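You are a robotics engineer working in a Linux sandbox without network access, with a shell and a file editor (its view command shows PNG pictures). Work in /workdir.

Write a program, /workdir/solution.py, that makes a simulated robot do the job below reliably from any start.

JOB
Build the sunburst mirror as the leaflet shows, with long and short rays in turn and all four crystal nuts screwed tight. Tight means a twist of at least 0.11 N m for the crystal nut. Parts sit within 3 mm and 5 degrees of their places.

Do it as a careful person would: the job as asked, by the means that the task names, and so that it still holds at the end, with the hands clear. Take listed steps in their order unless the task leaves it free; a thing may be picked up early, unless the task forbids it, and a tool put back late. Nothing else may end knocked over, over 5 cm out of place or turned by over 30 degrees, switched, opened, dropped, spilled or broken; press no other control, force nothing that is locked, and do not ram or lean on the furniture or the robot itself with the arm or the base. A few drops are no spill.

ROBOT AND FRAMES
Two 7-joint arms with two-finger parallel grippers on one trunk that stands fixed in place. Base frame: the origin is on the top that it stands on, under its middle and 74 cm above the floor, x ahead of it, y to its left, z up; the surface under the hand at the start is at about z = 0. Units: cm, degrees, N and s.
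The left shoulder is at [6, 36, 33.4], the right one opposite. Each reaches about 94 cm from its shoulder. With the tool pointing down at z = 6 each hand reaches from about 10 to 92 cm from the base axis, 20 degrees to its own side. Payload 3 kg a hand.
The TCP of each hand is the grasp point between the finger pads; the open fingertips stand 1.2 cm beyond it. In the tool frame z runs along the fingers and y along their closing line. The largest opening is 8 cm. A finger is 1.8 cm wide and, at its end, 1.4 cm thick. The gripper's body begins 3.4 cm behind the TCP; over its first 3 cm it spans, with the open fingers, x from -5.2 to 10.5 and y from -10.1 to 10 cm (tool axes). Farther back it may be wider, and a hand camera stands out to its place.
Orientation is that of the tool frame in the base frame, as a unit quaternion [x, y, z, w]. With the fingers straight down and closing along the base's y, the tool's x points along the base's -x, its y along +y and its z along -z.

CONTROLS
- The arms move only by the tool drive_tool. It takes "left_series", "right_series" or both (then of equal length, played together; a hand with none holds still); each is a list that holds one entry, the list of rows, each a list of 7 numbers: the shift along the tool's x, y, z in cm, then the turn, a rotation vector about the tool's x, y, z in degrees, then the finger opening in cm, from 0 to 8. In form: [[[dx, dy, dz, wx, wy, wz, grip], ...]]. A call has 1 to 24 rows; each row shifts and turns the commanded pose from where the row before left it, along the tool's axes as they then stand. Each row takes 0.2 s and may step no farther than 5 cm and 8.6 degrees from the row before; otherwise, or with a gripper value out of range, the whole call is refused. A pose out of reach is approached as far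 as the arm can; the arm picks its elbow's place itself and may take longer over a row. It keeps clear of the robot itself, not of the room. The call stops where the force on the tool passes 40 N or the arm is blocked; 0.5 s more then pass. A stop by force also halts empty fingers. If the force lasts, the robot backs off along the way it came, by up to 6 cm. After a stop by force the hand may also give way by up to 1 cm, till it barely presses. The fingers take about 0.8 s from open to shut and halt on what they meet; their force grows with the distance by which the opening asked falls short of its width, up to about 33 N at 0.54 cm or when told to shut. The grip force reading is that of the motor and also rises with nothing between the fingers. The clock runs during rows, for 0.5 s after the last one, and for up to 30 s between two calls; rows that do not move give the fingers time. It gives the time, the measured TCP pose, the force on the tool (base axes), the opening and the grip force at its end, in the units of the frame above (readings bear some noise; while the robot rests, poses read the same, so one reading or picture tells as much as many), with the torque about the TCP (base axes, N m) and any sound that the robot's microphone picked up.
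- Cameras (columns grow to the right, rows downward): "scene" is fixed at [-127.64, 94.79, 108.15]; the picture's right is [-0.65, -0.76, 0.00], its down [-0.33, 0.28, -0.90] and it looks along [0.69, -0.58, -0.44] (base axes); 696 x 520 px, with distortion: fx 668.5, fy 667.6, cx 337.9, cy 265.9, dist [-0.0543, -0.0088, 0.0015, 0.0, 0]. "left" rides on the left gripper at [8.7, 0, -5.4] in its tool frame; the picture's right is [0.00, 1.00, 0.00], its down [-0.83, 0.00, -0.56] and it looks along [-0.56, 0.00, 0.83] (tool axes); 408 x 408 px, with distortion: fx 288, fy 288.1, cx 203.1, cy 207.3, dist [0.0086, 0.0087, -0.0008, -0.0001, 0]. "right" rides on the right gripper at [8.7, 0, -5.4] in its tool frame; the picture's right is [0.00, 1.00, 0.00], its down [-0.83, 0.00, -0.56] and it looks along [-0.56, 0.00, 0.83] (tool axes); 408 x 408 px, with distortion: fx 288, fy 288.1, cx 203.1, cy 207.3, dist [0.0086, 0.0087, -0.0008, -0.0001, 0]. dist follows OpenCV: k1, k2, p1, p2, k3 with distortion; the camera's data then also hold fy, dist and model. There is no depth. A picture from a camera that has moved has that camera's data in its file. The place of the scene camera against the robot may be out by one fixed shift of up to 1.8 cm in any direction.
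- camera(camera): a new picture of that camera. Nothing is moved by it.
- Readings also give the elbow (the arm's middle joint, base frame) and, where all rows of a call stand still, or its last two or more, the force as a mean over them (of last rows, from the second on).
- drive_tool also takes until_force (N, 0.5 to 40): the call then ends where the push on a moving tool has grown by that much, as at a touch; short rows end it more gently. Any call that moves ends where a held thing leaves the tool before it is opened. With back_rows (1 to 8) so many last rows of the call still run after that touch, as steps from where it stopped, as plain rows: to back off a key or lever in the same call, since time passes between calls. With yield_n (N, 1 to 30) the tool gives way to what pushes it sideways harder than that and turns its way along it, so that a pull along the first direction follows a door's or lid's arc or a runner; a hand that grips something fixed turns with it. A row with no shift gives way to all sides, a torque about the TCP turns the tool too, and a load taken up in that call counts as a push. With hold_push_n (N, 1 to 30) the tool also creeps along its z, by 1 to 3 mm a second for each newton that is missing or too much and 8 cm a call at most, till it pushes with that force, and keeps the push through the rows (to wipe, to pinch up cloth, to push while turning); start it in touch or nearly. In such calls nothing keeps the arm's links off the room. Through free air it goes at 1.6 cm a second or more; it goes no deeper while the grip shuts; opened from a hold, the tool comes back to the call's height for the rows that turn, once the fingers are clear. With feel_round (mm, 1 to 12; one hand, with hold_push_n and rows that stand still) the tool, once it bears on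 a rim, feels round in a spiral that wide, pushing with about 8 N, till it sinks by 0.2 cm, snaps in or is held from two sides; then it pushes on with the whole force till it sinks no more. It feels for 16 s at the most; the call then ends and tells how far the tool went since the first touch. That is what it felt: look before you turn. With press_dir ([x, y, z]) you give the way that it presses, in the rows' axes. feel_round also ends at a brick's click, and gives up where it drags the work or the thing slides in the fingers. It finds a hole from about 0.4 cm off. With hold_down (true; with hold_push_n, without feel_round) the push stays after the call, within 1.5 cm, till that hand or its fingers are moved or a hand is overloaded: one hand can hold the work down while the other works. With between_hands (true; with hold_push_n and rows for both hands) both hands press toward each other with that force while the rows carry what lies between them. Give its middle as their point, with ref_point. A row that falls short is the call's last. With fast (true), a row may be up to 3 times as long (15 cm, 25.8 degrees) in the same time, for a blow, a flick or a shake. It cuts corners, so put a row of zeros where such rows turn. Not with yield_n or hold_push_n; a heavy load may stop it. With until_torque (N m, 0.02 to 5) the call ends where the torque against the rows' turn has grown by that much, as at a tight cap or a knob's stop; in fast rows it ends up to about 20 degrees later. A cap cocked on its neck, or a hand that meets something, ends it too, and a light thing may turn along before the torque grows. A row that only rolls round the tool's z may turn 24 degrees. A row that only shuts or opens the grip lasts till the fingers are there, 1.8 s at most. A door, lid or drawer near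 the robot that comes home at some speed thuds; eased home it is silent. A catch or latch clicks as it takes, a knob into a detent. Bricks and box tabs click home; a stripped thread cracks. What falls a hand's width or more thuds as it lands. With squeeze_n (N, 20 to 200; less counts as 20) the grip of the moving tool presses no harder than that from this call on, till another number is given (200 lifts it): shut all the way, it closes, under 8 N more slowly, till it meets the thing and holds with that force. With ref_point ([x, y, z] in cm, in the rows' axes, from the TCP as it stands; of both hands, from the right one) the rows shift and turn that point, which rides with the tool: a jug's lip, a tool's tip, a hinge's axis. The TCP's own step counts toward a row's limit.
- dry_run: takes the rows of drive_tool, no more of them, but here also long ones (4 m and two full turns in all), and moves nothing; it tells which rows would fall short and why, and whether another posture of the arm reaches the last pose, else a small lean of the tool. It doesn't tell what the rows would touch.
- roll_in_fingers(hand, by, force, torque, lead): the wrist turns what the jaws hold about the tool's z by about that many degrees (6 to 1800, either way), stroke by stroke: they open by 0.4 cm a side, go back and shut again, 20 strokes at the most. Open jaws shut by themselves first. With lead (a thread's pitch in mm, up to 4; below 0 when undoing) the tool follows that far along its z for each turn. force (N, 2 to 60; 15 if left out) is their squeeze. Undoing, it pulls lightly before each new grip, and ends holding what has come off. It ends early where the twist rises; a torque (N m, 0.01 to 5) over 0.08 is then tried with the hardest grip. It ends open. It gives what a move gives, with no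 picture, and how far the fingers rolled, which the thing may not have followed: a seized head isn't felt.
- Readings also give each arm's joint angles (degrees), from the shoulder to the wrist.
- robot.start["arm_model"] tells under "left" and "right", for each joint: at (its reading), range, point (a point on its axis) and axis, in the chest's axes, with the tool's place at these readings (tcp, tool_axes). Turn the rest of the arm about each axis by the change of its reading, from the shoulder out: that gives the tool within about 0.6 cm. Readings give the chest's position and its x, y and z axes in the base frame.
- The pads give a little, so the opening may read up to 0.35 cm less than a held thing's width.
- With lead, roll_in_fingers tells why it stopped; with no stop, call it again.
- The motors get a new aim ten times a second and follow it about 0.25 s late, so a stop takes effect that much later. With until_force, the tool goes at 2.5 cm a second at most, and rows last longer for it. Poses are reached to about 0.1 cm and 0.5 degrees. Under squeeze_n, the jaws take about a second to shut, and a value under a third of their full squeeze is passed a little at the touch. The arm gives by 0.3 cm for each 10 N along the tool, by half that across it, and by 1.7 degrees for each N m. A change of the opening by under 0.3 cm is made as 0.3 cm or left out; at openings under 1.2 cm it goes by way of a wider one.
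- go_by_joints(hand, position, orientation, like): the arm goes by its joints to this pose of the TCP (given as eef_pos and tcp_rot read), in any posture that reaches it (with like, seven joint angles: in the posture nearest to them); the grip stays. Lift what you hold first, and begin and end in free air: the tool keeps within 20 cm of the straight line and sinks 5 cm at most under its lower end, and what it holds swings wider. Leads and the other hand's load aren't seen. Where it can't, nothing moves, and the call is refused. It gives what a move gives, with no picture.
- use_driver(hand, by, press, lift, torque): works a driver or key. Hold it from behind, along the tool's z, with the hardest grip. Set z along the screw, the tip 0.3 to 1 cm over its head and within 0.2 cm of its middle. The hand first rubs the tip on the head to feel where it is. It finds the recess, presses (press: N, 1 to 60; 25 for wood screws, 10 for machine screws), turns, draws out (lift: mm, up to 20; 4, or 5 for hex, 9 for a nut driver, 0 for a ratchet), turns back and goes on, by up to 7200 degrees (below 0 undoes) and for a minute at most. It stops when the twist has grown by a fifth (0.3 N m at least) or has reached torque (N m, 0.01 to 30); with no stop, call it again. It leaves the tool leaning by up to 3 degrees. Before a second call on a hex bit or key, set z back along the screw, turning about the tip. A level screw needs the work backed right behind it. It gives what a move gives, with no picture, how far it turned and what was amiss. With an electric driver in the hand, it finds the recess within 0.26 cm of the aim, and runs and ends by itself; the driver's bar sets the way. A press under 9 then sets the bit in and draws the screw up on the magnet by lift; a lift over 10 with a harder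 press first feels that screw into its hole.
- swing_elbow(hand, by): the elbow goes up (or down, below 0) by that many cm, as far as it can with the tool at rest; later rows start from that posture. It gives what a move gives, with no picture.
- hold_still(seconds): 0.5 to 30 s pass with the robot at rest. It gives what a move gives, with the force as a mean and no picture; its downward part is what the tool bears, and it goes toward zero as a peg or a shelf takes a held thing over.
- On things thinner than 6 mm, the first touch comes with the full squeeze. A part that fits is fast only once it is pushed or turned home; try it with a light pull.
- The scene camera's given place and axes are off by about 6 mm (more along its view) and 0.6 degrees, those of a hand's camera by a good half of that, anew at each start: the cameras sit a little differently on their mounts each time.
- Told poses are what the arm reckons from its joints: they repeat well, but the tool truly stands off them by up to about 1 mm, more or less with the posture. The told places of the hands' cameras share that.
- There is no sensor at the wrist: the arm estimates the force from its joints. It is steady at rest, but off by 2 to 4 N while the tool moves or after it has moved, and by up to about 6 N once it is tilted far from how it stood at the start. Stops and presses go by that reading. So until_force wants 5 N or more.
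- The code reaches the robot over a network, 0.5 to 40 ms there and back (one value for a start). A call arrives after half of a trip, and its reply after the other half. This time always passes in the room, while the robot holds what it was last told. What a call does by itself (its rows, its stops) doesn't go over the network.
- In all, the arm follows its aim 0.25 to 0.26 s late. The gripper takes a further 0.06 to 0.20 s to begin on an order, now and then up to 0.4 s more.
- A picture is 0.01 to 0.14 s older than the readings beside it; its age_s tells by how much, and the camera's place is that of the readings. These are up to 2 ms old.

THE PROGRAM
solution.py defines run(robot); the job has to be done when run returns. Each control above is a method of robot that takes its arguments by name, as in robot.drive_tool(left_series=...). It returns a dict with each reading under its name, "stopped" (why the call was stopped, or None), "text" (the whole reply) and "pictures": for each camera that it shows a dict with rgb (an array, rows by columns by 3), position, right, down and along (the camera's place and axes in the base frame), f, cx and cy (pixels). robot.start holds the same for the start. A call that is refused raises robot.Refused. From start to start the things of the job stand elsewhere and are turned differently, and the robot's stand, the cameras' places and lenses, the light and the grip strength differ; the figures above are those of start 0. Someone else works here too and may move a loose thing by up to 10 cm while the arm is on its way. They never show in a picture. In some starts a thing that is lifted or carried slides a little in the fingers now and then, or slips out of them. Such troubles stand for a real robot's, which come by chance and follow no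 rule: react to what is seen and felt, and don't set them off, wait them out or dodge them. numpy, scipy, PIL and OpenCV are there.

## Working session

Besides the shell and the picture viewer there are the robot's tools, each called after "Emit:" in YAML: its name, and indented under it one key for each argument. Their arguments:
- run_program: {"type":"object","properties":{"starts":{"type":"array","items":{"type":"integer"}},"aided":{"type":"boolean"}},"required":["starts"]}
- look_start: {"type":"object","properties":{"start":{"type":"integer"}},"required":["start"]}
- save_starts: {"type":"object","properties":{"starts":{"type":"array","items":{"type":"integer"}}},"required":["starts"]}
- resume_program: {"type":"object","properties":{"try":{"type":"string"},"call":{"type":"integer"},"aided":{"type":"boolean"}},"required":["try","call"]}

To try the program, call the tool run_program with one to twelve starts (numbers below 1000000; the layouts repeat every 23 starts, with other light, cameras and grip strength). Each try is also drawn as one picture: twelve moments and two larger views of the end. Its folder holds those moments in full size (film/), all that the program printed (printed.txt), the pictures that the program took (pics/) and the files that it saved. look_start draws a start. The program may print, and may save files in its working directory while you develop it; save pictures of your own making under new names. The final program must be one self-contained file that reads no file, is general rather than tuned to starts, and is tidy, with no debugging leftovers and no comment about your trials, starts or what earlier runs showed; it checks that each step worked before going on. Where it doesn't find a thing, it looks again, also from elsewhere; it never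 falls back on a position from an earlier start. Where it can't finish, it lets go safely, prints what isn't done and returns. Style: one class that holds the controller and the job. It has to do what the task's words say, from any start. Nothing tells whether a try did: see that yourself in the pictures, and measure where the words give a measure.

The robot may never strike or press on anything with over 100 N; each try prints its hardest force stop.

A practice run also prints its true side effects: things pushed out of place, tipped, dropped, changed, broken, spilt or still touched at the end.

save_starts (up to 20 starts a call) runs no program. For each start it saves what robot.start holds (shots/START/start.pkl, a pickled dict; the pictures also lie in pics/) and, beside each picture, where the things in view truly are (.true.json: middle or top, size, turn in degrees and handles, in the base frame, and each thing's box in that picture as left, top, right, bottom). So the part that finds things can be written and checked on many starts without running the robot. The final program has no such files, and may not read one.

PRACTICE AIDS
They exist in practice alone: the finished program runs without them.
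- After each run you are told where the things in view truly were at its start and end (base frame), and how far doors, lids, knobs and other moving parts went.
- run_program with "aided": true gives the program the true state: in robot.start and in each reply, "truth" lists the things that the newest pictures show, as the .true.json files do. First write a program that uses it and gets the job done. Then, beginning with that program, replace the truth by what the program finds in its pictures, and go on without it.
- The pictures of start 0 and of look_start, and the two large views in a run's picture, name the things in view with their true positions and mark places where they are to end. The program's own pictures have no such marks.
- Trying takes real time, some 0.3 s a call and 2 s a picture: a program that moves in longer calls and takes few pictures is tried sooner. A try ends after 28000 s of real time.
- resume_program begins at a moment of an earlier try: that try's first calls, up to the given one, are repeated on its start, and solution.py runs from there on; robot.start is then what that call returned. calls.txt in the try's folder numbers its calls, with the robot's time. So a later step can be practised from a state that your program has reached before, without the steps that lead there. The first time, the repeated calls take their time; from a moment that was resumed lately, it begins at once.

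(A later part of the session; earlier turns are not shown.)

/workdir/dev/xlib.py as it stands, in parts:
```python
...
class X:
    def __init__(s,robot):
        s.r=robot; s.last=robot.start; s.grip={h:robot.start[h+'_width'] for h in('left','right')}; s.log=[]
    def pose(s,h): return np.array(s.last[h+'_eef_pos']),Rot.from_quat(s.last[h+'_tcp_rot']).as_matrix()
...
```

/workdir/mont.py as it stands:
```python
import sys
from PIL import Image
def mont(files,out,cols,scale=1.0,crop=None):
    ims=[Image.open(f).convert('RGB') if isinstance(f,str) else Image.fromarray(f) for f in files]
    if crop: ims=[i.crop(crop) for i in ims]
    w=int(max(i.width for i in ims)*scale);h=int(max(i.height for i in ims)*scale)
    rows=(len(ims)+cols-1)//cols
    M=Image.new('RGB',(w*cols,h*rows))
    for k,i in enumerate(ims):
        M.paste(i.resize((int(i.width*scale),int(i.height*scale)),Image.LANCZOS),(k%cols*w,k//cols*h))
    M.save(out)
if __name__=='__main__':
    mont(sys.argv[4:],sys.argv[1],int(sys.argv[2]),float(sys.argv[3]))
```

Emit:
run_program:
  starts: [4,16,15]
  aided: true

```text
start 4: the program ran to its end; ended at 42 s after 35 calls; force stops 0; side effects: none; picture: runs/006_start4/film.png
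truly, at the start (base frame, cm): backing disc middle [23.9, -34.9, 1.7], turned -86.0 degrees; long gold ray middle [15.6, -13.8, 0.6], turned 56.0 degrees; short silver ray middle [25.0, -17.6, 0.6], turned 84.0 degrees; long gold ray middle [28.9, -9.1, 0.6], turned 92.0 degrees; short silver ray middle [34.5, -16.9, 0.6], turned 112.0 degrees; long gold ray middle [37.3, -4.9, 0.6], turned 87.0 degrees; short silver ray middle [42.9, -11.7, 0.6], turned 73.0 degrees; short silver ray middle [22.8, -57.1, 0.6], turned -65.0 degrees; long gold ray middle [28.5, -60.5, 0.6], turned -84.0 degrees; short silver ray middle [32.2, -56.9, 0.6], turned -90.0 degrees; long gold ray middle [36.3, -58.3, 0.6], turned -80.0 degrees; short silver ray middle [41.2, -56.9, 0.6], turned -90.0 degrees; gold-rimmed mirror middle [36.2, -75.5, 0.8], turned -82.0 degrees; copper bezel middle [21.6, 8.3, 0.8], turned -80.0 degrees; crystal nut middle [22.5, -66.3, 1.6], turned -122.0 degrees; crystal nut middle [26.1, -72.9, 1.6], turned -95.0 degrees
truly, at the end (base frame, cm): backing disc middle [23.9, -34.9, 1.7], turned -86.0 degrees; long gold ray middle [15.6, -13.8, 0.6], turned 56.0 degrees; short silver ray middle [25.0, -17.6, 0.6], turned 84.0 degrees; long gold ray middle [28.9, -9.1, 0.6], turned 92.0 degrees; short silver ray middle [34.5, -16.9, 0.6], turned 112.0 degrees; long gold ray middle [37.3, -4.9, 0.6], turned 87.0 degrees; short silver ray middle [42.9, -11.7, 0.6], turned 73.0 degrees; short silver ray middle [32.2, -56.9, 0.6], turned -90.0 degrees; long gold ray middle [36.3, -58.3, 0.6], turned -80.0 degrees; copper bezel middle [21.6, 8.3, 0.8], turned -80.0 degrees; sunburst leaflet middle [56.6, -43.9, 13.3], turned -99.0 degrees; copper stem middle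 [37.5, 35.5, 6.3], turned -90.0 degrees; cake stand leaflet middle [57.4, 46.5, 13.3], turned -90.0 degrees; crystal finial middle [30.0, 30.5, 1.9], turned -90.0 degrees; pink pearl drop middle [21.0, 37.3, 3.5], turned -90.0 degrees; white pearl drop middle [21.0, 33.7, 3.5], turned -90.0 degrees
left joints [40. 36. 45.] [40.0, 36.01, 45.02] [0.3, -22.4, -0.3, 122.0, 0.0, 105.4, 0.0] None 3.6
right joints [ 40. -36.  45.] [40.01, -35.99, 44.94] [0.4, -22.5, -0.2, 122.2, -0.2, 105.4, 0.3] None 5.5
right joints [ 12.3 -71.5  31. ] [12.22, -71.48, 30.99] [-76.5, -14.0, -3.4, 134.8, -0.6, 86.2, 0.9] None 8.5
right joints [ 30.1 -62.8  31. ] [30.03, -62.79, 31.0] [-47.6, -13.9, -0.4, 134.8, -0.2, 86.3, 0.2] None 10.9
right joints [ 40.6 -45.9  31. ] [40.52, -45.94, 31.0] [-16.6, -14.2, 0.5, 135.1, 0.0, 85.9, 0.0] None 12.5
right joints [ 40.6 -26.1  31. ] [40.54, -26.08, 30.96] [16.3, -14.1, -0.3, 135.0, 0.0, 86.0, 0.2] None 14.2
right joints [30.1 -9.2 31. ] [30.05, -9.28, 30.97] [47.4, -14.1, 0.5, 135.0, 0.2, 86.1, -0.2] None 16.7
right joints [13.5 -0.8 31. ] [13.45, -0.79, 30.95] [75.5, -14.1, 2.5, 135.0, 0.3, 86.0, -0.4] None 18.2
right joints [39.4  3.8 33. ] [39.42, 3.87, 32.98] [58.6, 4.6, -8.8, 110.8, 0.7, 79.8, -0.5] None 20.5
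right joints [ 56.2 -22.5  33. ] [56.17, -22.55, 33.01] [22.1, 4.4, -7.3, 111.0, 0.5, 79.7, -0.4] None 23.3
right joints [ 54.9 -53.8  33. ] [54.82, -53.8, 33.01] [-15.8, 4.4, -4.2, 110.9, 0.2, 79.9, -0.3] None 25.4
right joints [ 35.8 -78.6  33. ] [35.85, -78.5, 33.01] [-51.3, 4.3, -3.8, 111.1, 0.5, 79.7, -0.3] None 27.9
right joints [ 37.9 -34.   31. ] [37.96, -34.05, 30.99] [3.1, -26.2, 0.3, 146.1, 0.1, 80.2, -0.1] None 31.1
right to [ 29.31 -34.57  13.86] err [-0.02 -0.06  0.01] [-0.  0. -0.] F [-1.1, -0.9, 0.6] w 8.0 0.1 q [3.0, -6.0, 0.4, 158.6, 0.0, 67.3, -0.2] stop None t 32.7
right to [ 25.97 -38.03  12.49] err [-0.    0.05 -0.08] [0.  0.  0.2] F [-0.4, -1.1, 0.2] w 8.0 0.0 q [-38.8, -20.0, 23.2, 173.8, 32.6, 56.5, 12.1] stop None t 35.4
right to [ 25.57 -31.54  12.49] err [-0.01 -0.04  0.05] [ 0.3  0.4 -0.3] F [-0.1, -0.4, 0.0] w 8.0 0.1 q [-29.2, -45.5, 78.5, 173.6, 33.5, 57.5, -59.8] stop None t 39.4
right to [ 27.31 -34.69   8.75] err [ 0.08  0.01 -0.03] [-0.3 -0.4  0. ] F [-1.6, 1.0, 0.9] w 8.0 0.0 q [-69.1, -35.0, 88.7, 167.1, 46.3, 58.3, -33.7] stop None t 41.7

start 16: the program ran to its end; ended at 39 s after 35 calls; force stops 0; side effects: none; picture: runs/006_start16/film.png
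truly, at the start (base frame, cm): backing disc middle [31.3, 19.6, 1.7], turned -78.0 degrees; short silver ray middle [20.2, 48.7, 0.6], turned 112.0 degrees; long gold ray middle [28.0, 47.3, 0.6], turned 83.0 degrees; short silver ray middle [35.1, 38.5, 0.6], turned 94.0 degrees; long gold ray middle [36.5, 50.7, 0.6], turned 94.0 degrees; short silver ray middle [41.7, 50.9, 0.6], turned 102.0 degrees; long gold ray middle [18.6, -0.2, 0.6], turned -85.0 degrees; short silver ray middle [23.8, -2.4, 0.6], turned -89.0 degrees; long gold ray middle [27.4, -3.7, 0.6], turned -86.0 degrees; short silver ray middle [31.4, -6.0, 0.6], turned -86.0 degrees; long gold ray middle [37.5, -6.6, 0.6], turned -92.0 degrees; short silver ray middle [43.9, -5.8, 0.6], turned -88.0 degrees; gold-rimmed mirror middle [39.8, -20.9, 0.8], turned -94.0 degrees; crystal nut middle [15.7, -9.8, 1.6], turned -89.0 degrees; crystal nut middle [11.8, -21.5, 1.6], turned -119.0 degrees; crystal nut middle [14.5, -15.8, 1.6], turned -67.0 degrees
truly, at the end (base frame, cm): backing disc middle [31.3, 19.6, 1.7], turned -78.0 degrees; short silver ray middle [20.2, 48.7, 0.6], turned 112.0 degrees; long gold ray middle [28.0, 47.3, 0.6], turned 83.0 degrees; short silver ray middle [35.1, 38.5, 0.6], turned 94.0 degrees; long gold ray middle [36.5, 50.7, 0.6], turned 94.0 degrees; short silver ray middle [41.7, 50.9, 0.6], turned 102.0 degrees; long gold ray middle [18.6, -0.2, 0.6], turned -85.0 degrees; short silver ray middle [23.8, -2.4, 0.6], turned -89.0 degrees; long gold ray middle [27.4, -3.7, 0.6], turned -86.0 degrees; short silver ray middle [31.4, -6.0, 0.6], turned -86.0 degrees; long gold ray middle [37.5, -6.6, 0.6], turned -92.0 degrees; short silver ray middle [43.9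, -5.8, 0.6], turned -88.0 degrees; gold-rimmed mirror middle [39.8, -20.9, 0.8], turned -94.0 degrees; copper bezel middle [20.9, 66.0, 0.8], turned -71.0 degrees; crystal nut middle [15.7, -9.8, 1.6], turned -89.0 degrees; crystal nut middle [11.8, -21.5, 1.6], turned -119.0 degrees
left joints [40. 36. 45.] [39.99, 35.99, 45.0] [-1.0, -22.7, 0.8, 122.2, 0.2, 105.3, -0.4] None 3.3
right joints [ 40. -36.  45.] [39.97, -36.01, 44.99] [0.3, -22.8, -0.3, 122.3, -0.1, 105.1, 0.1] None 5.3
left joints [12.3 71.5 31. ] [12.2, 71.45, 30.99] [-76.7, -14.3, -3.2, 135.1, -0.5, 85.9, 0.6] None 8.2
left joints [30.1 62.8 31. ] [30.02, 62.82, 30.97] [-46.7, -13.9, -1.3, 134.8, -0.4, 86.3, 0.3] None 10.6
left joints [40.6 45.9 31. ] [40.55, 45.86, 30.96] [-16.2, -14.2, 0.3, 135.1, -0.1, 86.0, -0.2] None 12.2
left joints [40.6 26.1 31. ] [40.52, 26.08, 31.03] [15.5, -14.2, 0.5, 135.0, 0.1, 86.1, -0.1] None 13.9
left joints [30.1  9.2 31. ] [30.12, 9.26, 30.98] [46.5, -13.8, 1.4, 134.7, 0.3, 86.3, -0.2] None 16.3
left joints [13.5  0.8 31. ] [13.41, 0.79, 30.97] [75.9, -14.0, 2.2, 134.9, 0.2, 86.1, -0.3] None 17.9
left joints [39.4 -3.8 33. ] [39.49, -3.83, 33.03] [59.0, 4.4, -9.2, 111.0, 0.6, 79.6, -0.3] None 19.5
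left joints [56.2 22.5 33. ] [56.25, 22.59, 32.98] [16.1, 4.4, -1.3, 111.0, 0.4, 79.6, -0.3] None 21.6
left joints [54.9 53.8 33. ] [54.91, 53.71, 32.99] [-15.0, 4.4, -5.0, 111.1, 0.3, 79.5, -0.2] None 24.0
left joints [35.8 78.6 33. ] [35.81, 78.58, 32.97] [-50.3, 4.5, -4.7, 110.9, 0.2, 79.8, -0.2] None 25.8
left joints [32.9 18.6 31. ] [32.85, 18.5, 31.01] [33.2, -26.2, -0.1, 146.0, 0.0, 80.1, 0.2] None 29.0
left to [35.85 16.65 13.86] err [0.02 0.07 0.03] [-0.  -0.1  0. ] F [1.5, -2.9, 0.9] w 7.99 0.1 q [32.3, 10.8, 0.6, 135.8, -0.2, 73.4, 0.1] stop None t 31.1
left to [31.11 15.86 12.49] err [-0.11  0.02 -0.04] [-0.  -0.1  0.3] F [3.1, 0.4, -0.2] w 7.99 0.2 q [39.3, -0.9, 9.0, 154.7, -27.5, 53.4, -23.2] stop None t 33.2
left to [34.64 21.3  12.49] err [0.06 0.06 0.04] [ 0.2  0.2 -0.3] F [2.0, -0.1, 0.2] w 7.99 0.1 q [22.3, -0.8, -4.9, 154.4, 27.7, 53.7, 23.0] stop None t 37.0
left to [34.17 17.74  8.75] err [-0.01 -0.07  0.05] [-0.4  0.3  0.2] F [0.2, 0.7, 0.3] w 7.99 0.1 q [30.0, 9.0, 3.0, 148.1, -0.9, 51.2, 0.7] stop None t 39.1

start 15: the program crashed; ended at 0 s after 1 calls; force stops 0; side effects: none; picture: runs/006_start15/film.png
truly, at the start (base frame, cm): backing disc middle [25.6, -33.6, 1.7], turned -109.0 degrees; long gold ray middle [9.2, -10.8, 0.6], turned 84.0 degrees; short silver ray middle [26.8, -9.4, 0.6], turned 67.0 degrees; long gold ray middle [19.7, -7.3, 0.6], turned 90.0 degrees; long gold ray middle [6.6, -52.1, 0.6], turned -69.0 degrees; short silver ray middle [16.5, -59.8, 0.6], turned -83.0 degrees; long gold ray middle [28.0, -56.4, 0.6], turned -101.0 degrees; short silver ray middle [33.7, -53.3, 0.6], turned -92.0 degrees; long gold ray middle [37.4, -58.8, 0.6], turned -87.0 degrees; short silver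 ray middle [41.5, -44.8, 0.6], turned -93.0 degrees; gold-rimmed mirror middle [40.9, -74.6, 0.8], turned -95.0 degrees; copper bezel middle [25.0, 11.8, 0.8], turned -80.0 degrees; crystal nut middle [6.1, -67.1, 1.6], turned -56.0 degrees; crystal nut middle [23.8, -66.0, 1.6], turned -81.0 degrees; crystal nut middle [24.9, -70.5, 1.6], turned -108.0 degrees; crystal nut middle [31.3, -73.2, 1.6], turned -104.0 degrees
truly, at the end (base frame, cm): backing disc middle [25.6, -33.6, 1.7], turned -109.0 degrees; long gold ray middle [9.2, -10.8, 0.6], turned 84.0 degrees; short silver ray middle [26.8, -9.4, 0.6], turned 67.0 degrees; long gold ray middle [19.7, -7.3, 0.6], turned 90.0 degrees; long gold ray middle [6.6, -52.1, 0.6], turned -69.0 degrees; short silver ray middle [16.5, -59.8, 0.6], turned -83.0 degrees; long gold ray middle [28.0, -56.4, 0.6], turned -101.0 degrees; short silver ray middle [33.7, -53.3, 0.6], turned -92.0 degrees; long gold ray middle [37.4, -58.8, 0.6], turned -87.0 degrees; short silver ray middle [41.5, -44.8, 0.6], turned -93.0 degrees; gold-rimmed mirror middle [40.9, -74.6, 0.8], turned -95.0 degrees; copper bezel middle [25.0, 11.8, 0.8], turned -80.0 degrees; crystal nut middle [6.1, -67.1, 1.6], turned -56.0 degrees; crystal nut middle [23.8, -66.0, 1.6], turned -81.0 degrees; crystal nut middle [24.9, -70.5, 1.6], turned -108.0 degrees; crystal nut middle [31.3, -73.2, 1.6], turned -104.0 degrees
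Traceback (most recent call last):
  File "solution.py", line 72, in run
    if p[2]<32: x.move(h,[p[0],p[1],32],R,quiet=True)
                ~~~~~~^^^^^^^^^^^^^^^^^^^^^^^^^^^^^^^
  File "solution.py", line 26, in move
    s.last=s.r.drive_tool(**{h+'_series':[rows[i:i+24]]},**k)
           ~~~~~~~~~~~~~~^^^^^^^^^^^^^^^^^^^^^^^^^^^^^^^^^^^^
Refused: 8.01 is not a number from 0 to 8
```

```bash
cd /workdir; sed -i "s/s.grip={h:robot.start\[h+'_width'\] for/s.grip={h:8. for/" dev/xlib.py; sed -i 's/x.move(h,p,R);x.shot(h,.cal.)/x.move(h,p,R,quiet=True);x.shot(h,"cal")/' dev/e4.py; sed -i "s/^            print(h,'joints'.*$//" dev/xlib.py; cat dev/xlib.py dev/e4.py > solution.py; python3 - <<'E'
import pickle,numpy as np
from mont import mont
ims=[]
for s in(4,16):
    L=pickle.load(open(f'runs/006_start{s}/log.pkl','rb'))['log']
    ims+=[r['pictures'][c]['rgb'][::-1,::-1].copy() for t,c,r in L][2:12]
mont(ims,'v/a.png',5,0.9)
E
```

```text
(no output)
```

View /workdir/v/a.png

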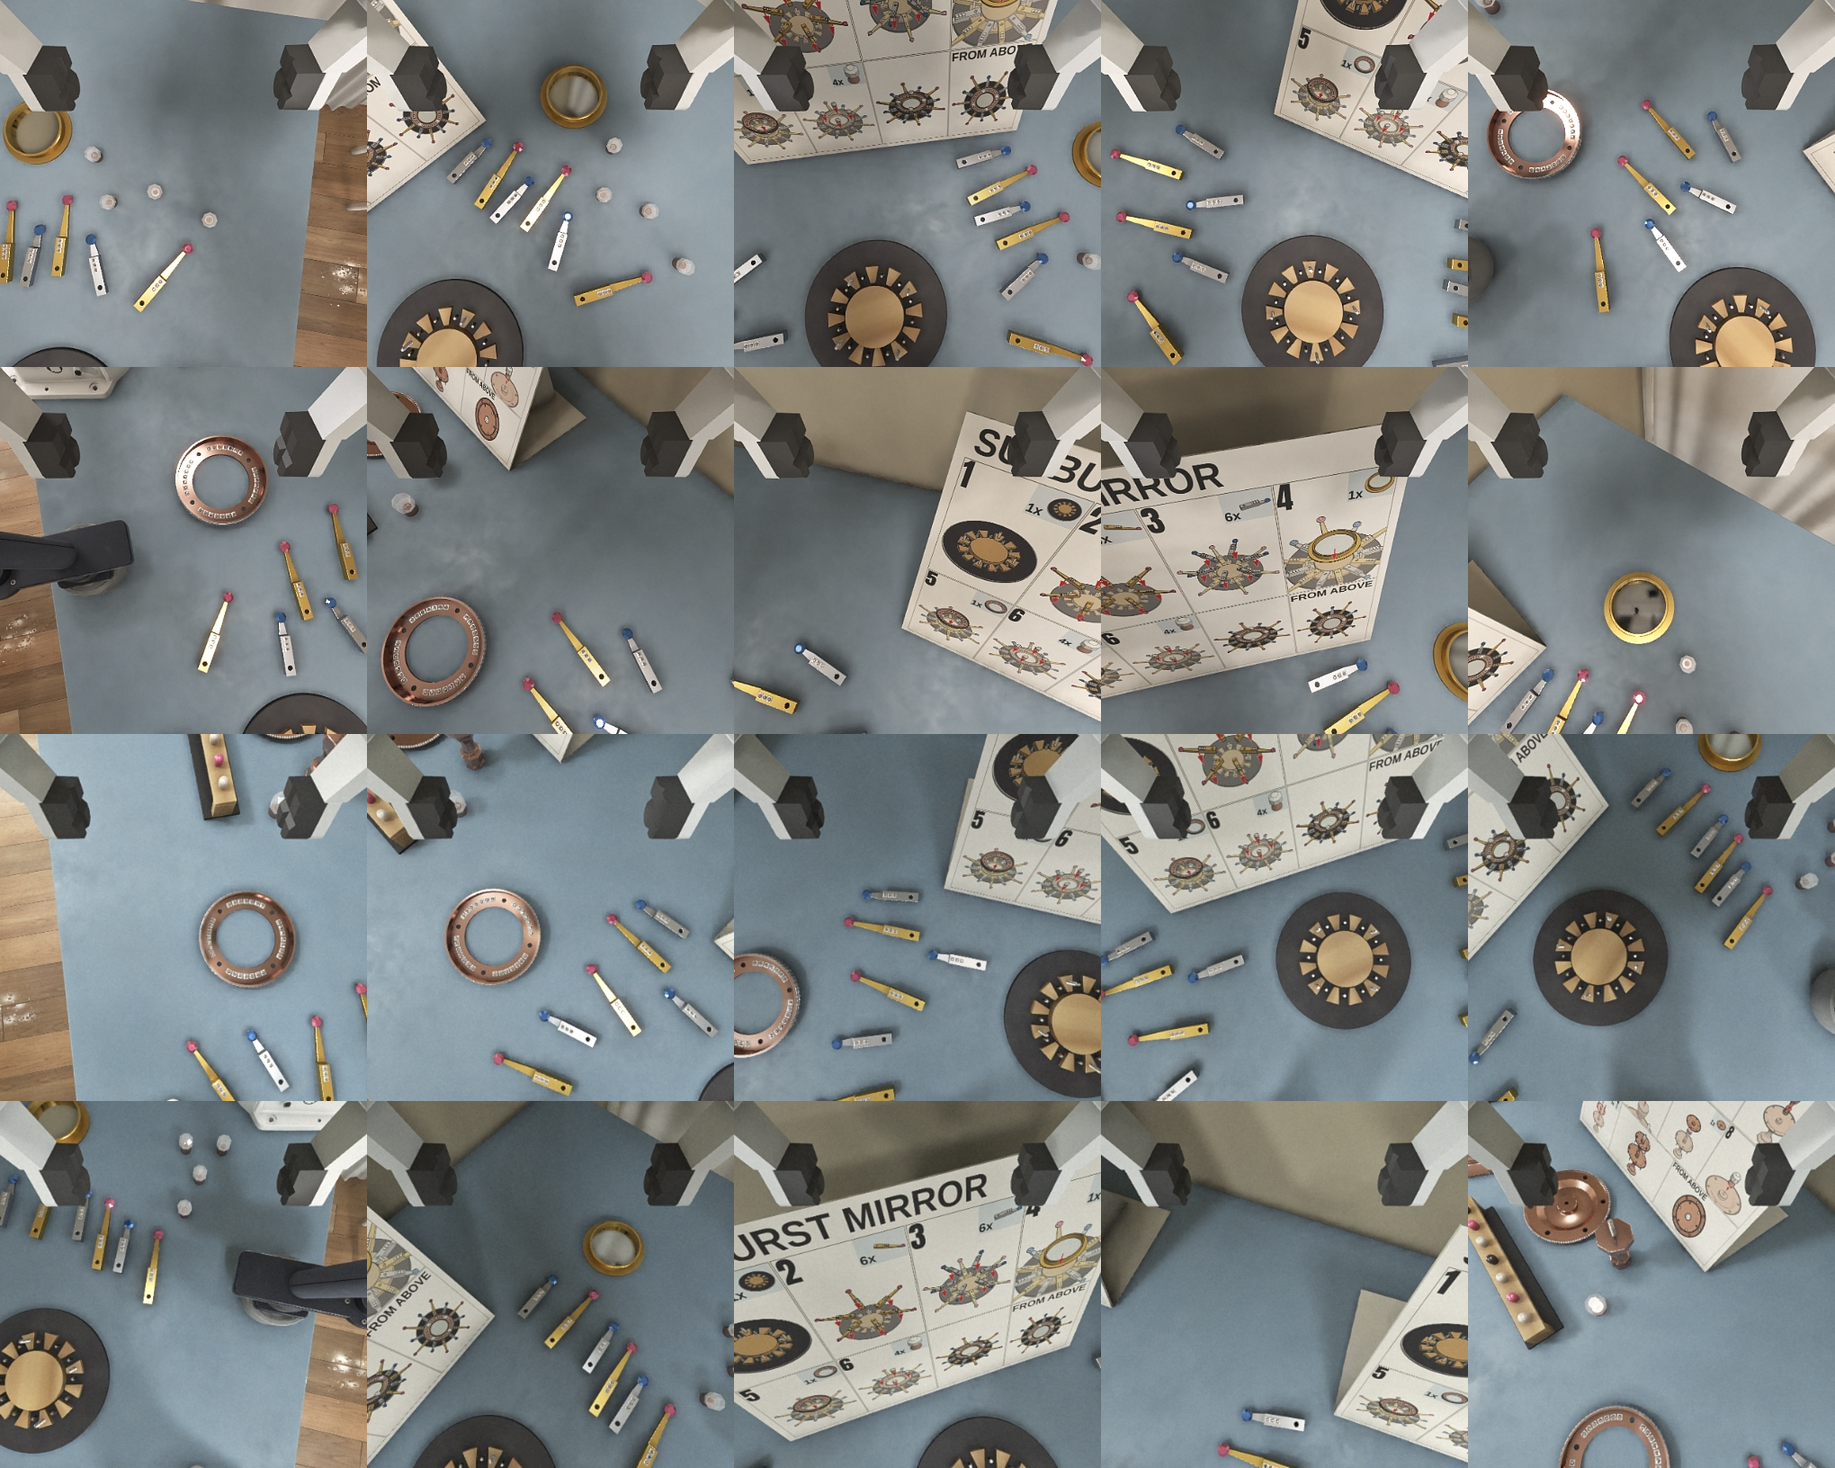

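Emit:
run_program:
  starts: [0,1,2,3,5,6,7,8,9,10,11]
  aided: true

```text
start 0: the program ran to its end; ended at 39 s after 34 calls; force stops 0; side effects: none; picture: runs/007_start0/film.png
truly, at the start (base frame, cm): backing disc middle [28.7, -44.5, 1.7], turned -92.0 degrees; long gold ray middle [17.9, -26.0, 0.6], turned 106.0 degrees; short silver ray middle [23.9, -16.4, 0.6], turned 81.0 degrees; long gold ray middle [28.1, -17.4, 0.6], turned 94.0 degrees; short silver ray middle [33.3, -22.8, 0.6], turned 91.0 degrees; long gold ray middle [37.6, -18.9, 0.6], turned 88.0 degrees; short silver ray middle [43.0, -30.3, 0.6], turned 97.0 degrees; long gold ray middle [15.0, -58.8, 0.6], turned -95.0 degrees; short silver ray middle [20.9, -62.8, 0.6], turned -85.0 degrees; long gold ray middle [26.7, -65.4, 0.6], turned -93.0 degrees; short silver ray middle [30.4, -62.4, 0.6], turned -86.0 degrees; long gold ray middle [36.4, -68.5, 0.6], turned -97.0 degrees; short silver ray middle [41.5, -66.5, 0.6], turned -84.0 degrees; gold-rimmed mirror middle [36.7, -85.5, 0.8], turned -112.0 degrees; copper bezel middle [27.0, 0.4, 0.8], turned -57.0 degrees; crystal nut middle [28.8, -74.8, 1.6], turned -54.0 degrees
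truly, at the end (base frame, cm): backing disc middle [28.7, -44.5, 1.7], turned -92.0 degrees; long gold ray middle [17.9, -26.0, 0.6], turned 106.0 degrees; short silver ray middle [23.9, -16.4, 0.6], turned 81.0 degrees; long gold ray middle [28.1, -17.4, 0.6], turned 94.0 degrees; short silver ray middle [33.3, -22.8, 0.6], turned 91.0 degrees; long gold ray middle [37.6, -18.9, 0.6], turned 88.0 degrees; short silver ray middle [43.0, -30.3, 0.6], turned 97.0 degrees; long gold ray middle [15.0, -58.8, 0.6], turned -95.0 degrees; short silver ray middle [20.9, -62.8, 0.6], turned -85.0 degrees; long gold ray middle [26.7, -65.4, 0.6], turned -93.0 degrees; short silver ray middle [30.4, -62.4, 0.6], turned -86.0 degrees; gold-rimmed mirror middle [36.7, -85.5, 0.8], turned -112.0 degrees; copper bezel middle [27.0, 0.4, 0.8], turned -57.0 degrees; crystal nut middle [28.8, -74.8, 1.6], turned -54.0 degrees; crystal nut middle [15.4, -75.3, 1.6], turned -112.0 degrees; crystal nut middle [16.0, -70.5, 1.6], turned -83.0 degrees

start 1: the program ran to its end; ended at 40 s after 34 calls; force stops 0; side effects: none; picture: runs/007_start1/film.png
truly, at the start (base frame, cm): backing disc middle [25.9, -29.7, 1.7], turned -63.0 degrees; long gold ray middle [27.8, -8.6, 0.6], turned 92.0 degrees; short silver ray middle [31.6, -8.2, 0.6], turned 91.0 degrees; long gold ray middle [36.6, -7.0, 0.6], turned 99.0 degrees; short silver ray middle [41.6, -9.5, 0.6], turned 89.0 degrees; long gold ray middle [12.9, -59.6, 0.6], turned -94.0 degrees; short silver ray middle [23.3, -51.6, 0.6], turned -92.0 degrees; long gold ray middle [28.1, -60.5, 0.6], turned -99.0 degrees; short silver ray middle [32.6, -53.7, 0.6], turned -90.0 degrees; long gold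 ray middle [36.3, -61.5, 0.6], turned -95.0 degrees; short silver ray middle [41.8, -58.9, 0.6], turned -83.0 degrees; gold-rimmed mirror middle [46.6, -73.9, 0.8], turned -80.0 degrees; copper bezel middle [30.5, 13.7, 0.8], turned -113.0 degrees; crystal nut middle [19.0, -60.0, 1.6], turned -122.0 degrees; crystal nut middle [26.8, -80.4, 1.6], turned -91.0 degrees; crystal nut middle [36.6, -71.8, 1.6], turned -70.0 degrees
truly, at the end (base frame, cm): backing disc middle [25.9, -29.7, 1.7], turned -63.0 degrees; long gold ray middle [27.8, -8.6, 0.6], turned 92.0 degrees; short silver ray middle [31.6, -8.2, 0.6], turned 91.0 degrees; long gold ray middle [36.6, -7.0, 0.6], turned 99.0 degrees; long gold ray middle [12.9, -59.6, 0.6], turned -94.0 degrees; short silver ray middle [23.3, -51.6, 0.6], turned -92.0 degrees; long gold ray middle [28.1, -60.5, 0.6], turned -99.0 degrees; short silver ray middle [32.6, -53.7, 0.6], turned -90.0 degrees; long gold ray middle [36.3, -61.5, 0.6], turned -95.0 degrees; short silver ray middle [41.8, -58.9, 0.6], turned -83.0 degrees; gold-rimmed mirror middle [46.6, -73.9, 0.8], turned -80.0 degrees; copper bezel middle [30.5, 13.7, 0.8], turned -113.0 degrees; crystal nut middle [19.0, -60.0, 1.6], turned -122.0 degrees; crystal nut middle [26.8, -80.4, 1.6], turned -91.0 degrees; crystal nut middle [36.6, -71.8, 1.6], turned -70.0 degrees; crystal nut middle [21.7, -67.7, 1.6], turned -124.0 degrees

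start 2: the program ran to its end; ended at 40 s after 35 calls; force stops 0; side effects: none; picture: runs/007_start2/film.png
truly, at the start (base frame, cm): backing disc middle [26.1, -35.0, 1.7], turned -121.0 degrees; long gold ray middle [27.2, -7.0, 0.6], turned 97.0 degrees; short silver ray middle [32.1, -10.4, 0.6], turned 95.0 degrees; long gold ray middle [36.4, -11.2, 0.6], turned 98.0 degrees; short silver ray middle [49.4, -10.0, 0.6], turned 79.0 degrees; long gold ray middle [8.0, -57.6, 0.6], turned -111.0 degrees; short silver ray middle [22.5, -55.6, 0.6], turned -83.0 degrees; long gold ray middle [26.9, -60.1, 0.6], turned -90.0 degrees; short silver ray middle [30.9, -57.3, 0.6], turned -79.0 degrees; long gold ray middle [37.2, -57.2, 0.6], turned -94.0 degrees; short silver ray middle [41.2, -56.9, 0.6], turned -90.0 degrees; gold-rimmed mirror middle [38.6, -73.1, 0.8], turned -118.0 degrees; copper bezel middle [26.1, 12.4, 0.8], turned -112.0 degrees; crystal nut middle [21.5, -71.0, 1.6], turned -90.0 degrees; crystal nut middle [9.0, -70.8, 1.6], turned -66.0 degrees; crystal nut middle [14.6, -73.3, 1.6], turned -82.0 degrees
truly, at the end (base frame, cm): backing disc middle [26.1, -35.0, 1.7], turned -121.0 degrees; long gold ray middle [27.2, -7.0, 0.6], turned 97.0 degrees; short silver ray middle [32.1, -10.4, 0.6], turned 95.0 degrees; long gold ray middle [36.4, -11.2, 0.6], turned 98.0 degrees; short silver ray middle [49.4, -10.0, 0.6], turned 79.0 degrees; long gold ray middle [8.0, -57.6, 0.6], turned -111.0 degrees; long gold ray middle [37.2, -57.2, 0.6], turned -94.0 degrees; short silver ray middle [41.2, -56.9, 0.6], turned -90.0 degrees; copper bezel middle [26.1, 12.4, 0.8], turned -112.0 degrees; crystal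 nut middle [21.5, -71.0, 1.6], turned -90.0 degrees; crystal nut middle [9.0, -70.8, 1.6], turned -66.0 degrees; crystal nut middle [14.6, -73.3, 1.6], turned -82.0 degrees; crystal nut middle [18.9, -64.3, 1.6], turned -81.0 degrees; sunburst leaflet middle [55.4, -42.3, 13.3], turned -84.0 degrees; copper stem middle [37.5, 35.5, 6.3], turned -90.0 degrees; cake stand leaflet middle [57.4, 46.5, 13.3], turned -90.0 degrees

start 3: the program ran to its end; ended at 38 s after 34 calls; force stops 0; side effects: none; picture: runs/007_start3/film.png
truly, at the start (base frame, cm): backing disc middle [30.9, -39.6, 1.7], turned -91.0 degrees; long gold ray middle [27.5, -18.7, 0.6], turned 84.0 degrees; short silver ray middle [32.5, -16.0, 0.6], turned 95.0 degrees; long gold ray middle [37.0, -19.3, 0.6], turned 92.0 degrees; short silver ray middle [41.8, -19.2, 0.6], turned 69.0 degrees; long gold ray middle [12.0, -68.8, 0.6], turned -104.0 degrees; short silver ray middle [16.8, -68.6, 0.6], turned -89.0 degrees; long gold ray middle [27.2, -60.1, 0.6], turned -91.0 degrees; short silver ray middle [30.9, -57.0, 0.6], turned -92.0 degrees; long gold ray middle [36.7, -64.2, 0.6], turned -86.0 degrees; short silver ray middle [41.3, -63.4, 0.6], turned -104.0 degrees; gold-rimmed mirror middle [43.0, -83.6, 0.8], turned -76.0 degrees; copper bezel middle [30.9, -2.1, 0.8], turned -85.0 degrees; crystal nut middle [11.5, -80.9, 1.6], turned -94.0 degrees; crystal nut middle [14.0, -86.2, 1.6], turned -52.0 degrees; crystal nut middle [25.7, -77.6, 1.6], turned -113.0 degrees
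truly, at the end (base frame, cm): backing disc middle [30.9, -39.6, 1.7], turned -91.0 degrees; long gold ray middle [27.5, -18.7, 0.6], turned 84.0 degrees; short silver ray middle [32.5, -16.0, 0.6], turned 95.0 degrees; long gold ray middle [37.0, -19.3, 0.6], turned 92.0 degrees; short silver ray middle [41.8, -19.2, 0.6], turned 69.0 degrees; long gold ray middle [12.0, -68.8, 0.6], turned -104.0 degrees; short silver ray middle [16.8, -68.6, 0.6], turned -89.0 degrees; long gold ray middle [27.2, -60.1, 0.6], turned -91.0 degrees; short silver ray middle [30.9, -57.0, 0.6], turned -92.0 degrees; long gold ray middle [36.7, -64.2, 0.6], turned -86.0 degrees; short silver ray middle [41.3, -63.4, 0.6], turned -104.0 degrees; gold-rimmed mirror middle [43.0, -83.6, 0.8], turned -76.0 degrees; copper bezel middle [30.9, -2.1, 0.8], turned -85.0 degrees; crystal nut middle [11.5, -80.9, 1.6], turned -94.0 degrees; crystal nut middle [14.0, -86.2, 1.6], turned -52.0 degrees; crystal nut middle [25.7, -77.6, 1.6], turned -113.0 degrees

start 5: the program ran to its end; ended at 37 s after 35 calls; force stops 0; side effects: none; picture: runs/007_start5/film.png
truly, at the start (base frame, cm): backing disc middle [30.1, -30.3, 1.7], turned -84.0 degrees; long gold ray middle [10.5, -17.4, 0.6], turned 75.0 degrees; short silver ray middle [22.1, -10.1, 0.6], turned 65.0 degrees; long gold ray middle [28.8, -8.0, 0.6], turned 87.0 degrees; short silver ray middle [35.8, -8.1, 0.6], turned 96.0 degrees; long gold ray middle [47.1, -11.9, 0.6], turned 67.0 degrees; short silver ray middle [41.5, -5.7, 0.6], turned 91.0 degrees; long gold ray middle [26.5, -51.9, 0.6], turned -90.0 degrees; short silver ray middle [31.2, -54.2, 0.6], turned -97.0 degrees; long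 gold ray middle [37.3, -57.8, 0.6], turned -91.0 degrees; short silver ray middle [43.2, -50.4, 0.6], turned -93.0 degrees; gold-rimmed mirror middle [36.4, -72.4, 0.8], turned -98.0 degrees; copper bezel middle [23.5, 9.0, 0.8], turned -97.0 degrees; crystal nut middle [19.1, -81.0, 1.6], turned -60.0 degrees; crystal nut middle [26.9, -67.7, 1.6], turned -61.0 degrees; sunburst leaflet middle [57.7, -46.3, 13.3], turned -83.0 degrees
truly, at the end (base frame, cm): backing disc middle [30.1, -30.3, 1.7], turned -84.0 degrees; long gold ray middle [10.5, -17.4, 0.6], turned 75.0 degrees; short silver ray middle [22.1, -10.1, 0.6], turned 65.0 degrees; long gold ray middle [28.8, -8.0, 0.6], turned 87.0 degrees; short silver ray middle [35.8, -8.1, 0.6], turned 96.0 degrees; long gold ray middle [47.1, -11.9, 0.6], turned 67.0 degrees; short silver ray middle [41.5, -5.7, 0.6], turned 91.0 degrees; long gold ray middle [26.5, -51.9, 0.6], turned -90.0 degrees; short silver ray middle [31.2, -54.2, 0.6], turned -97.0 degrees; long gold ray middle [37.3, -57.8, 0.6], turned -91.0 degrees; short silver ray middle [43.2, -50.4, 0.6], turned -93.0 degrees; copper bezel middle [23.5, 9.0, 0.8], turned -97.0 degrees; crystal nut middle [6.8, -65.1, 1.6], turned -128.0 degrees; sunburst leaflet middle [57.7, -46.3, 13.3], turned -83.0 degrees; copper stem middle [37.5, 35.5, 6.3], turned -90.0 degrees; cake stand leaflet middle [57.4, 46.5, 13.3], turned -90.0 degrees

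start 6: the program ran to its end; ended at 39 s after 35 calls; force stops 0; side effects: none; picture: runs/007_start6/film.png
truly, at the start (base frame, cm): backing disc middle [25.2, -33.5, 1.7], turned -76.0 degrees; long gold ray middle [15.5, -9.1, 0.6], turned 127.0 degrees; short silver ray middle [23.1, -12.2, 0.6], turned 86.0 degrees; long gold ray middle [27.7, -11.6, 0.6], turned 88.0 degrees; short silver ray middle [32.0, -10.6, 0.6], turned 93.0 degrees; long gold ray middle [37.0, -11.1, 0.6], turned 97.0 degrees; short silver ray middle [42.3, -4.7, 0.6], turned 103.0 degrees; long gold ray middle [7.8, -54.3, 0.6], turned -71.0 degrees; short silver ray middle [27.6, -57.1, 0.6], turned -71.0 degrees; long gold ray middle [16.2, -57.7, 0.6], turned -80.0 degrees; short silver ray middle [32.2, -56.9, 0.6], turned -90.0 degrees; long gold ray middle [35.9, -54.7, 0.6], turned -84.0 degrees; short silver ray middle [40.1, -52.7, 0.6], turned -98.0 degrees; gold-rimmed mirror middle [35.4, -74.4, 0.8], turned -97.0 degrees; copper bezel middle [41.8, 10.9, 0.8], turned -96.0 degrees; crystal nut middle [8.4, -70.4, 1.6], turned -63.0 degrees
truly, at the end (base frame, cm): backing disc middle [25.2, -33.5, 1.7], turned -76.0 degrees; long gold ray middle [15.5, -9.1, 0.6], turned 127.0 degrees; short silver ray middle [23.1, -12.2, 0.6], turned 86.0 degrees; long gold ray middle [27.7, -11.6, 0.6], turned 88.0 degrees; short silver ray middle [32.0, -10.6, 0.6], turned 93.0 degrees; long gold ray middle [37.0, -11.1, 0.6], turned 97.0 degrees; short silver ray middle [42.3, -4.7, 0.6], turned 103.0 degrees; short silver ray middle [32.2, -56.9, 0.6], turned -90.0 degrees; long gold ray middle [35.9, -54.7, 0.6], turned -84.0 degrees; short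 silver ray middle [40.1, -52.7, 0.6], turned -98.0 degrees; gold-rimmed mirror middle [35.4, -74.4, 0.8], turned -97.0 degrees; copper bezel middle [41.8, 10.9, 0.8], turned -96.0 degrees; crystal nut middle [8.4, -70.4, 1.6], turned -63.0 degrees; sunburst leaflet middle [55.4, -35.2, 13.3], turned -94.0 degrees; copper stem middle [37.5, 35.5, 6.3], turned -90.0 degrees; cake stand leaflet middle [57.4, 46.5, 13.3], turned -90.0 degrees

start 7: the program ran to its end; ended at 39 s after 34 calls; force stops 0; side effects: none; picture: runs/007_start7/film.png
truly, at the start (base frame, cm): backing disc middle [30.7, -29.1, 1.7], turned -108.0 degrees; long gold ray middle [7.9, -15.4, 0.6], turned 74.0 degrees; short silver ray middle [16.4, -9.5, 0.6], turned 67.0 degrees; long gold ray middle [28.3, -8.4, 0.6], turned 93.0 degrees; short silver ray middle [33.9, -10.2, 0.6], turned 95.0 degrees; long gold ray middle [37.8, -7.6, 0.6], turned 90.0 degrees; short silver ray middle [41.3, -9.5, 0.6], turned 88.0 degrees; long gold ray middle [16.5, -59.9, 0.6], turned -82.0 degrees; short silver ray middle [21.8, -56.7, 0.6], turned -85.0 degrees; long gold ray middle [27.7, -55.9, 0.6], turned -94.0 degrees; short silver ray middle [31.5, -53.6, 0.6], turned -92.0 degrees; long gold ray middle [37.3, -56.9, 0.6], turned -82.0 degrees; short silver ray middle [46.3, -58.6, 0.6], turned -93.0 degrees; gold-rimmed mirror middle [43.1, -74.4, 0.8], turned -116.0 degrees; copper bezel middle [35.8, 9.3, 0.8], turned -114.0 degrees; crystal nut middle [7.3, -60.4, 1.6], turned -108.0 degrees
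truly, at the end (base frame, cm): backing disc middle [30.7, -29.1, 1.7], turned -108.0 degrees; long gold ray middle [7.9, -15.4, 0.6], turned 74.0 degrees; short silver ray middle [16.4, -9.5, 0.6], turned 67.0 degrees; long gold ray middle [28.3, -8.4, 0.6], turned 93.0 degrees; short silver ray middle [33.9, -10.2, 0.6], turned 95.0 degrees; long gold ray middle [37.8, -7.6, 0.6], turned 90.0 degrees; short silver ray middle [41.3, -9.5, 0.6], turned 88.0 degrees; long gold ray middle [16.5, -59.9, 0.6], turned -82.0 degrees; short silver ray middle [21.8, -56.7, 0.6], turned -85.0 degrees; long gold ray middle [27.7, -55.9, 0.6], turned -94.0 degrees; long gold ray middle [37.3, -56.9, 0.6], turned -82.0 degrees; short silver ray middle [46.3, -58.6, 0.6], turned -93.0 degrees; gold-rimmed mirror middle [43.1, -74.4, 0.8], turned -116.0 degrees; copper bezel middle [35.8, 9.3, 0.8], turned -114.0 degrees; crystal nut middle [7.3, -60.4, 1.6], turned -108.0 degrees; crystal nut middle [14.7, -78.6, 1.6], turned -67.0 degrees

start 8: the program ran to its end; ended at 37 s after 33 calls; force stops 0; side effects: none; picture: runs/007_start8/film.png
truly, at the start (base frame, cm): backing disc middle [30.5, -28.9, 1.7], turned -108.0 degrees; long gold ray middle [6.3, -14.9, 0.6], turned 85.0 degrees; short silver ray middle [15.3, -8.5, 0.6], turned 100.0 degrees; long gold ray middle [26.4, -6.0, 0.6], turned 92.0 degrees; short silver ray middle [32.1, -7.5, 0.6], turned 86.0 degrees; long gold ray middle [36.2, -6.1, 0.6], turned 92.0 degrees; short silver ray middle [43.7, -7.5, 0.6], turned 68.0 degrees; long gold ray middle [15.3, -57.6, 0.6], turned -120.0 degrees; short silver ray middle [23.1, -58.9, 0.6], turned -76.0 degrees; long gold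 ray middle [28.2, -57.9, 0.6], turned -81.0 degrees; short silver ray middle [32.2, -56.9, 0.6], turned -90.0 degrees; long gold ray middle [35.3, -57.8, 0.6], turned -89.0 degrees; short silver ray middle [42.9, -47.6, 0.6], turned -119.0 degrees; gold-rimmed mirror middle [41.4, -74.7, 0.8], turned -119.0 degrees; copper bezel middle [32.4, 11.5, 0.8], turned -73.0 degrees; crystal nut middle [9.9, -66.4, 1.6], turned -113.0 degrees
truly, at the end (base frame, cm): backing disc middle [30.5, -28.9, 1.7], turned -108.0 degrees; long gold ray middle [6.3, -14.9, 0.6], turned 85.0 degrees; short silver ray middle [15.3, -8.5, 0.6], turned 100.0 degrees; long gold ray middle [26.4, -6.0, 0.6], turned 92.0 degrees; short silver ray middle [32.1, -7.5, 0.6], turned 86.0 degrees; long gold ray middle [36.2, -6.1, 0.6], turned 92.0 degrees; short silver ray middle [43.7, -7.5, 0.6], turned 68.0 degrees; short silver ray middle [32.2, -56.9, 0.6], turned -90.0 degrees; long gold ray middle [35.3, -57.8, 0.6], turned -89.0 degrees; short silver ray middle [42.9, -47.6, 0.6], turned -119.0 degrees; gold-rimmed mirror middle [41.4, -74.7, 0.8], turned -119.0 degrees; copper bezel middle [32.4, 11.5, 0.8], turned -73.0 degrees; sunburst leaflet middle [58.6, -23.5, 13.3], turned -89.0 degrees; copper stem middle [37.5, 35.5, 6.3], turned -90.0 degrees; cake stand leaflet middle [57.4, 46.5, 13.3], turned -90.0 degrees; crystal finial middle [30.0, 30.5, 1.9], turned -90.0 degrees

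start 9: the program ran to its end; ended at 41 s after 35 calls; force stops 0; side effects: none; picture: runs/007_start9/film.png
truly, at the start (base frame, cm): backing disc middle [25.0, -33.0, 1.7], turned -74.0 degrees; long gold ray middle [17.5, -11.2, 0.6], turned 76.0 degrees; short silver ray middle [23.2, -8.2, 0.6], turned 89.0 degrees; long gold ray middle [26.6, -11.9, 0.6], turned 88.0 degrees; short silver ray middle [30.3, -13.5, 0.6], turned 93.0 degrees; long gold ray middle [36.1, -4.2, 0.6], turned 97.0 degrees; short silver ray middle [41.0, -12.8, 0.6], turned 85.0 degrees; long gold ray middle [12.6, -56.5, 0.6], turned -53.0 degrees; short silver ray middle [21.2, -55.9, 0.6], turned -85.0 degrees; long gold ray middle [27.3, -60.9, 0.6], turned -90.0 degrees; short silver ray middle [30.9, -52.0, 0.6], turned -92.0 degrees; long gold ray middle [36.6, -53.9, 0.6], turned -100.0 degrees; short silver ray middle [41.8, -55.4, 0.6], turned -94.0 degrees; gold-rimmed mirror middle [38.2, -74.1, 0.8], turned -89.0 degrees; copper bezel middle [19.4, 10.8, 0.8], turned -81.0 degrees; crystal nut middle [16.1, -71.7, 1.6], turned -111.0 degrees
truly, at the end (base frame, cm): backing disc middle [25.0, -33.0, 1.7], turned -74.0 degrees; long gold ray middle [17.5, -11.2, 0.6], turned 76.0 degrees; short silver ray middle [23.2, -8.2, 0.6], turned 89.0 degrees; long gold ray middle [26.6, -11.9, 0.6], turned 88.0 degrees; long gold ray middle [36.1, -4.2, 0.6], turned 97.0 degrees; long gold ray middle [12.6, -56.5, 0.6], turned -53.0 degrees; short silver ray middle [21.2, -55.9, 0.6], turned -85.0 degrees; long gold ray middle [27.3, -60.9, 0.6], turned -90.0 degrees; short silver ray middle [30.9, -52.0, 0.6], turned -92.0 degrees; long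 gold ray middle [36.6, -53.9, 0.6], turned -100.0 degrees; short silver ray middle [41.8, -55.4, 0.6], turned -94.0 degrees; gold-rimmed mirror middle [38.2, -74.1, 0.8], turned -89.0 degrees; copper bezel middle [19.4, 10.8, 0.8], turned -81.0 degrees; crystal nut middle [16.1, -71.7, 1.6], turned -111.0 degrees; crystal nut middle [8.1, -73.4, 1.6], turned -121.0 degrees; crystal nut middle [33.5, -64.2, 1.6], turned -111.0 degrees

start 10: the program ran to its end; ended at 41 s after 35 calls; force stops 0; side effects: none; picture: runs/007_start10/film.png
truly, at the start (base frame, cm): backing disc middle [29.6, -43.0, 1.7], turned -68.0 degrees; long gold ray middle [28.1, -17.6, 0.6], turned 99.0 degrees; short silver ray middle [32.8, -17.5, 0.6], turned 87.0 degrees; long gold ray middle [37.4, -20.7, 0.6], turned 90.0 degrees; short silver ray middle [42.6, -23.7, 0.6], turned 81.0 degrees; long gold ray middle [8.8, -60.0, 0.6], turned -60.0 degrees; short silver ray middle [26.6, -63.2, 0.6], turned -112.0 degrees; long gold ray middle [16.3, -69.8, 0.6], turned -80.0 degrees; short silver ray middle [31.7, -65.8, 0.6], turned -94.0 degrees; long gold ray middle [36.6, -64.1, 0.6], turned -97.0 degrees; short silver ray middle [42.3, -66.5, 0.6], turned -76.0 degrees; gold-rimmed mirror middle [40.0, -85.7, 0.8], turned -95.0 degrees; copper bezel middle [35.5, 1.4, 0.8], turned -113.0 degrees; crystal nut middle [10.8, -70.4, 1.6], turned -75.0 degrees; crystal nut middle [10.1, -82.9, 1.6], turned -109.0 degrees; crystal nut middle [39.4, -74.8, 1.6], turned -112.0 degrees
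truly, at the end (base frame, cm): backing disc middle [29.6, -43.0, 1.7], turned -68.0 degrees; long gold ray middle [28.1, -17.6, 0.6], turned 99.0 degrees; short silver ray middle [32.8, -17.5, 0.6], turned 87.0 degrees; long gold ray middle [37.4, -20.7, 0.6], turned 90.0 degrees; short silver ray middle [42.6, -23.7, 0.6], turned 81.0 degrees; long gold ray middle [8.8, -60.0, 0.6], turned -60.0 degrees; short silver ray middle [26.6, -63.2, 0.6], turned -112.0 degrees; long gold ray middle [16.3, -69.8, 0.6], turned -80.0 degrees; short silver ray middle [31.7, -65.8, 0.6], turned -94.0 degrees; long gold ray middle [36.6, -64.1, 0.6], turned -97.0 degrees; short silver ray middle [42.3, -66.5, 0.6], turned -76.0 degrees; gold-rimmed mirror middle [40.0, -85.7, 0.8], turned -95.0 degrees; copper bezel middle [35.5, 1.4, 0.8], turned -113.0 degrees; crystal nut middle [10.8, -70.4, 1.6], turned -75.0 degrees; crystal nut middle [10.1, -82.9, 1.6], turned -109.0 degrees; crystal nut middle [39.4, -74.8, 1.6], turned -112.0 degrees

start 11: the program ran to its end; ended at 39 s after 33 calls; force stops 0; side effects: none; picture: runs/007_start11/film.png
truly, at the start (base frame, cm): backing disc middle [27.7, -45.3, 1.7], turned -112.0 degrees; long gold ray middle [11.0, -19.3, 0.6], turned 118.0 degrees; short silver ray middle [21.8, -17.9, 0.6], turned 89.0 degrees; long gold ray middle [28.6, -21.4, 0.6], turned 92.0 degrees; short silver ray middle [32.7, -19.1, 0.6], turned 95.0 degrees; long gold ray middle [36.9, -21.3, 0.6], turned 85.0 degrees; short silver ray middle [41.2, -21.1, 0.6], turned 88.0 degrees; long gold ray middle [9.0, -64.6, 0.6], turned -70.0 degrees; short silver ray middle [16.8, -65.5, 0.6], turned -75.0 degrees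; long gold ray middle [26.8, -68.1, 0.6], turned -87.0 degrees; short silver ray middle [36.0, -66.0, 0.6], turned -105.0 degrees; long gold ray middle [44.9, -69.3, 0.6], turned -96.0 degrees; short silver ray middle [40.4, -65.7, 0.6], turned -87.0 degrees; gold-rimmed mirror middle [48.2, -83.6, 0.8], turned -103.0 degrees; copper bezel middle [28.6, 0.0, 0.8], turned -51.0 degrees; crystal nut middle [29.6, -80.3, 1.6], turned -58.0 degrees
truly, at the end (base frame, cm): backing disc middle [27.7, -45.3, 1.7], turned -112.0 degrees; long gold ray middle [11.0, -19.3, 0.6], turned 118.0 degrees; short silver ray middle [21.8, -17.9, 0.6], turned 89.0 degrees; long gold ray middle [28.6, -21.4, 0.6], turned 92.0 degrees; short silver ray middle [32.7, -19.1, 0.6], turned 95.0 degrees; long gold ray middle [36.9, -21.3, 0.6], turned 85.0 degrees; short silver ray middle [41.2, -21.1, 0.6], turned 88.0 degrees; long gold ray middle [9.0, -64.6, 0.6], turned -70.0 degrees; short silver ray middle [16.8, -65.5, 0.6], turned -75.0 degrees; gold-rimmed mirror middle [48.2, -83.6, 0.8], turned -103.0 degrees; copper bezel middle [28.6, 0.0, 0.8], turned -51.0 degrees; crystal nut middle [29.6, -80.3, 1.6], turned -58.0 degrees; crystal nut middle [6.9, -79.9, 1.6], turned -62.0 degrees; crystal nut middle [24.7, -78.9, 1.6], turned -116.0 degrees; crystal nut middle [35.7, -75.6, 1.6], turned -75.0 degrees; sunburst leaflet middle [55.7, -32.1, 13.3], turned -85.0 degrees
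```

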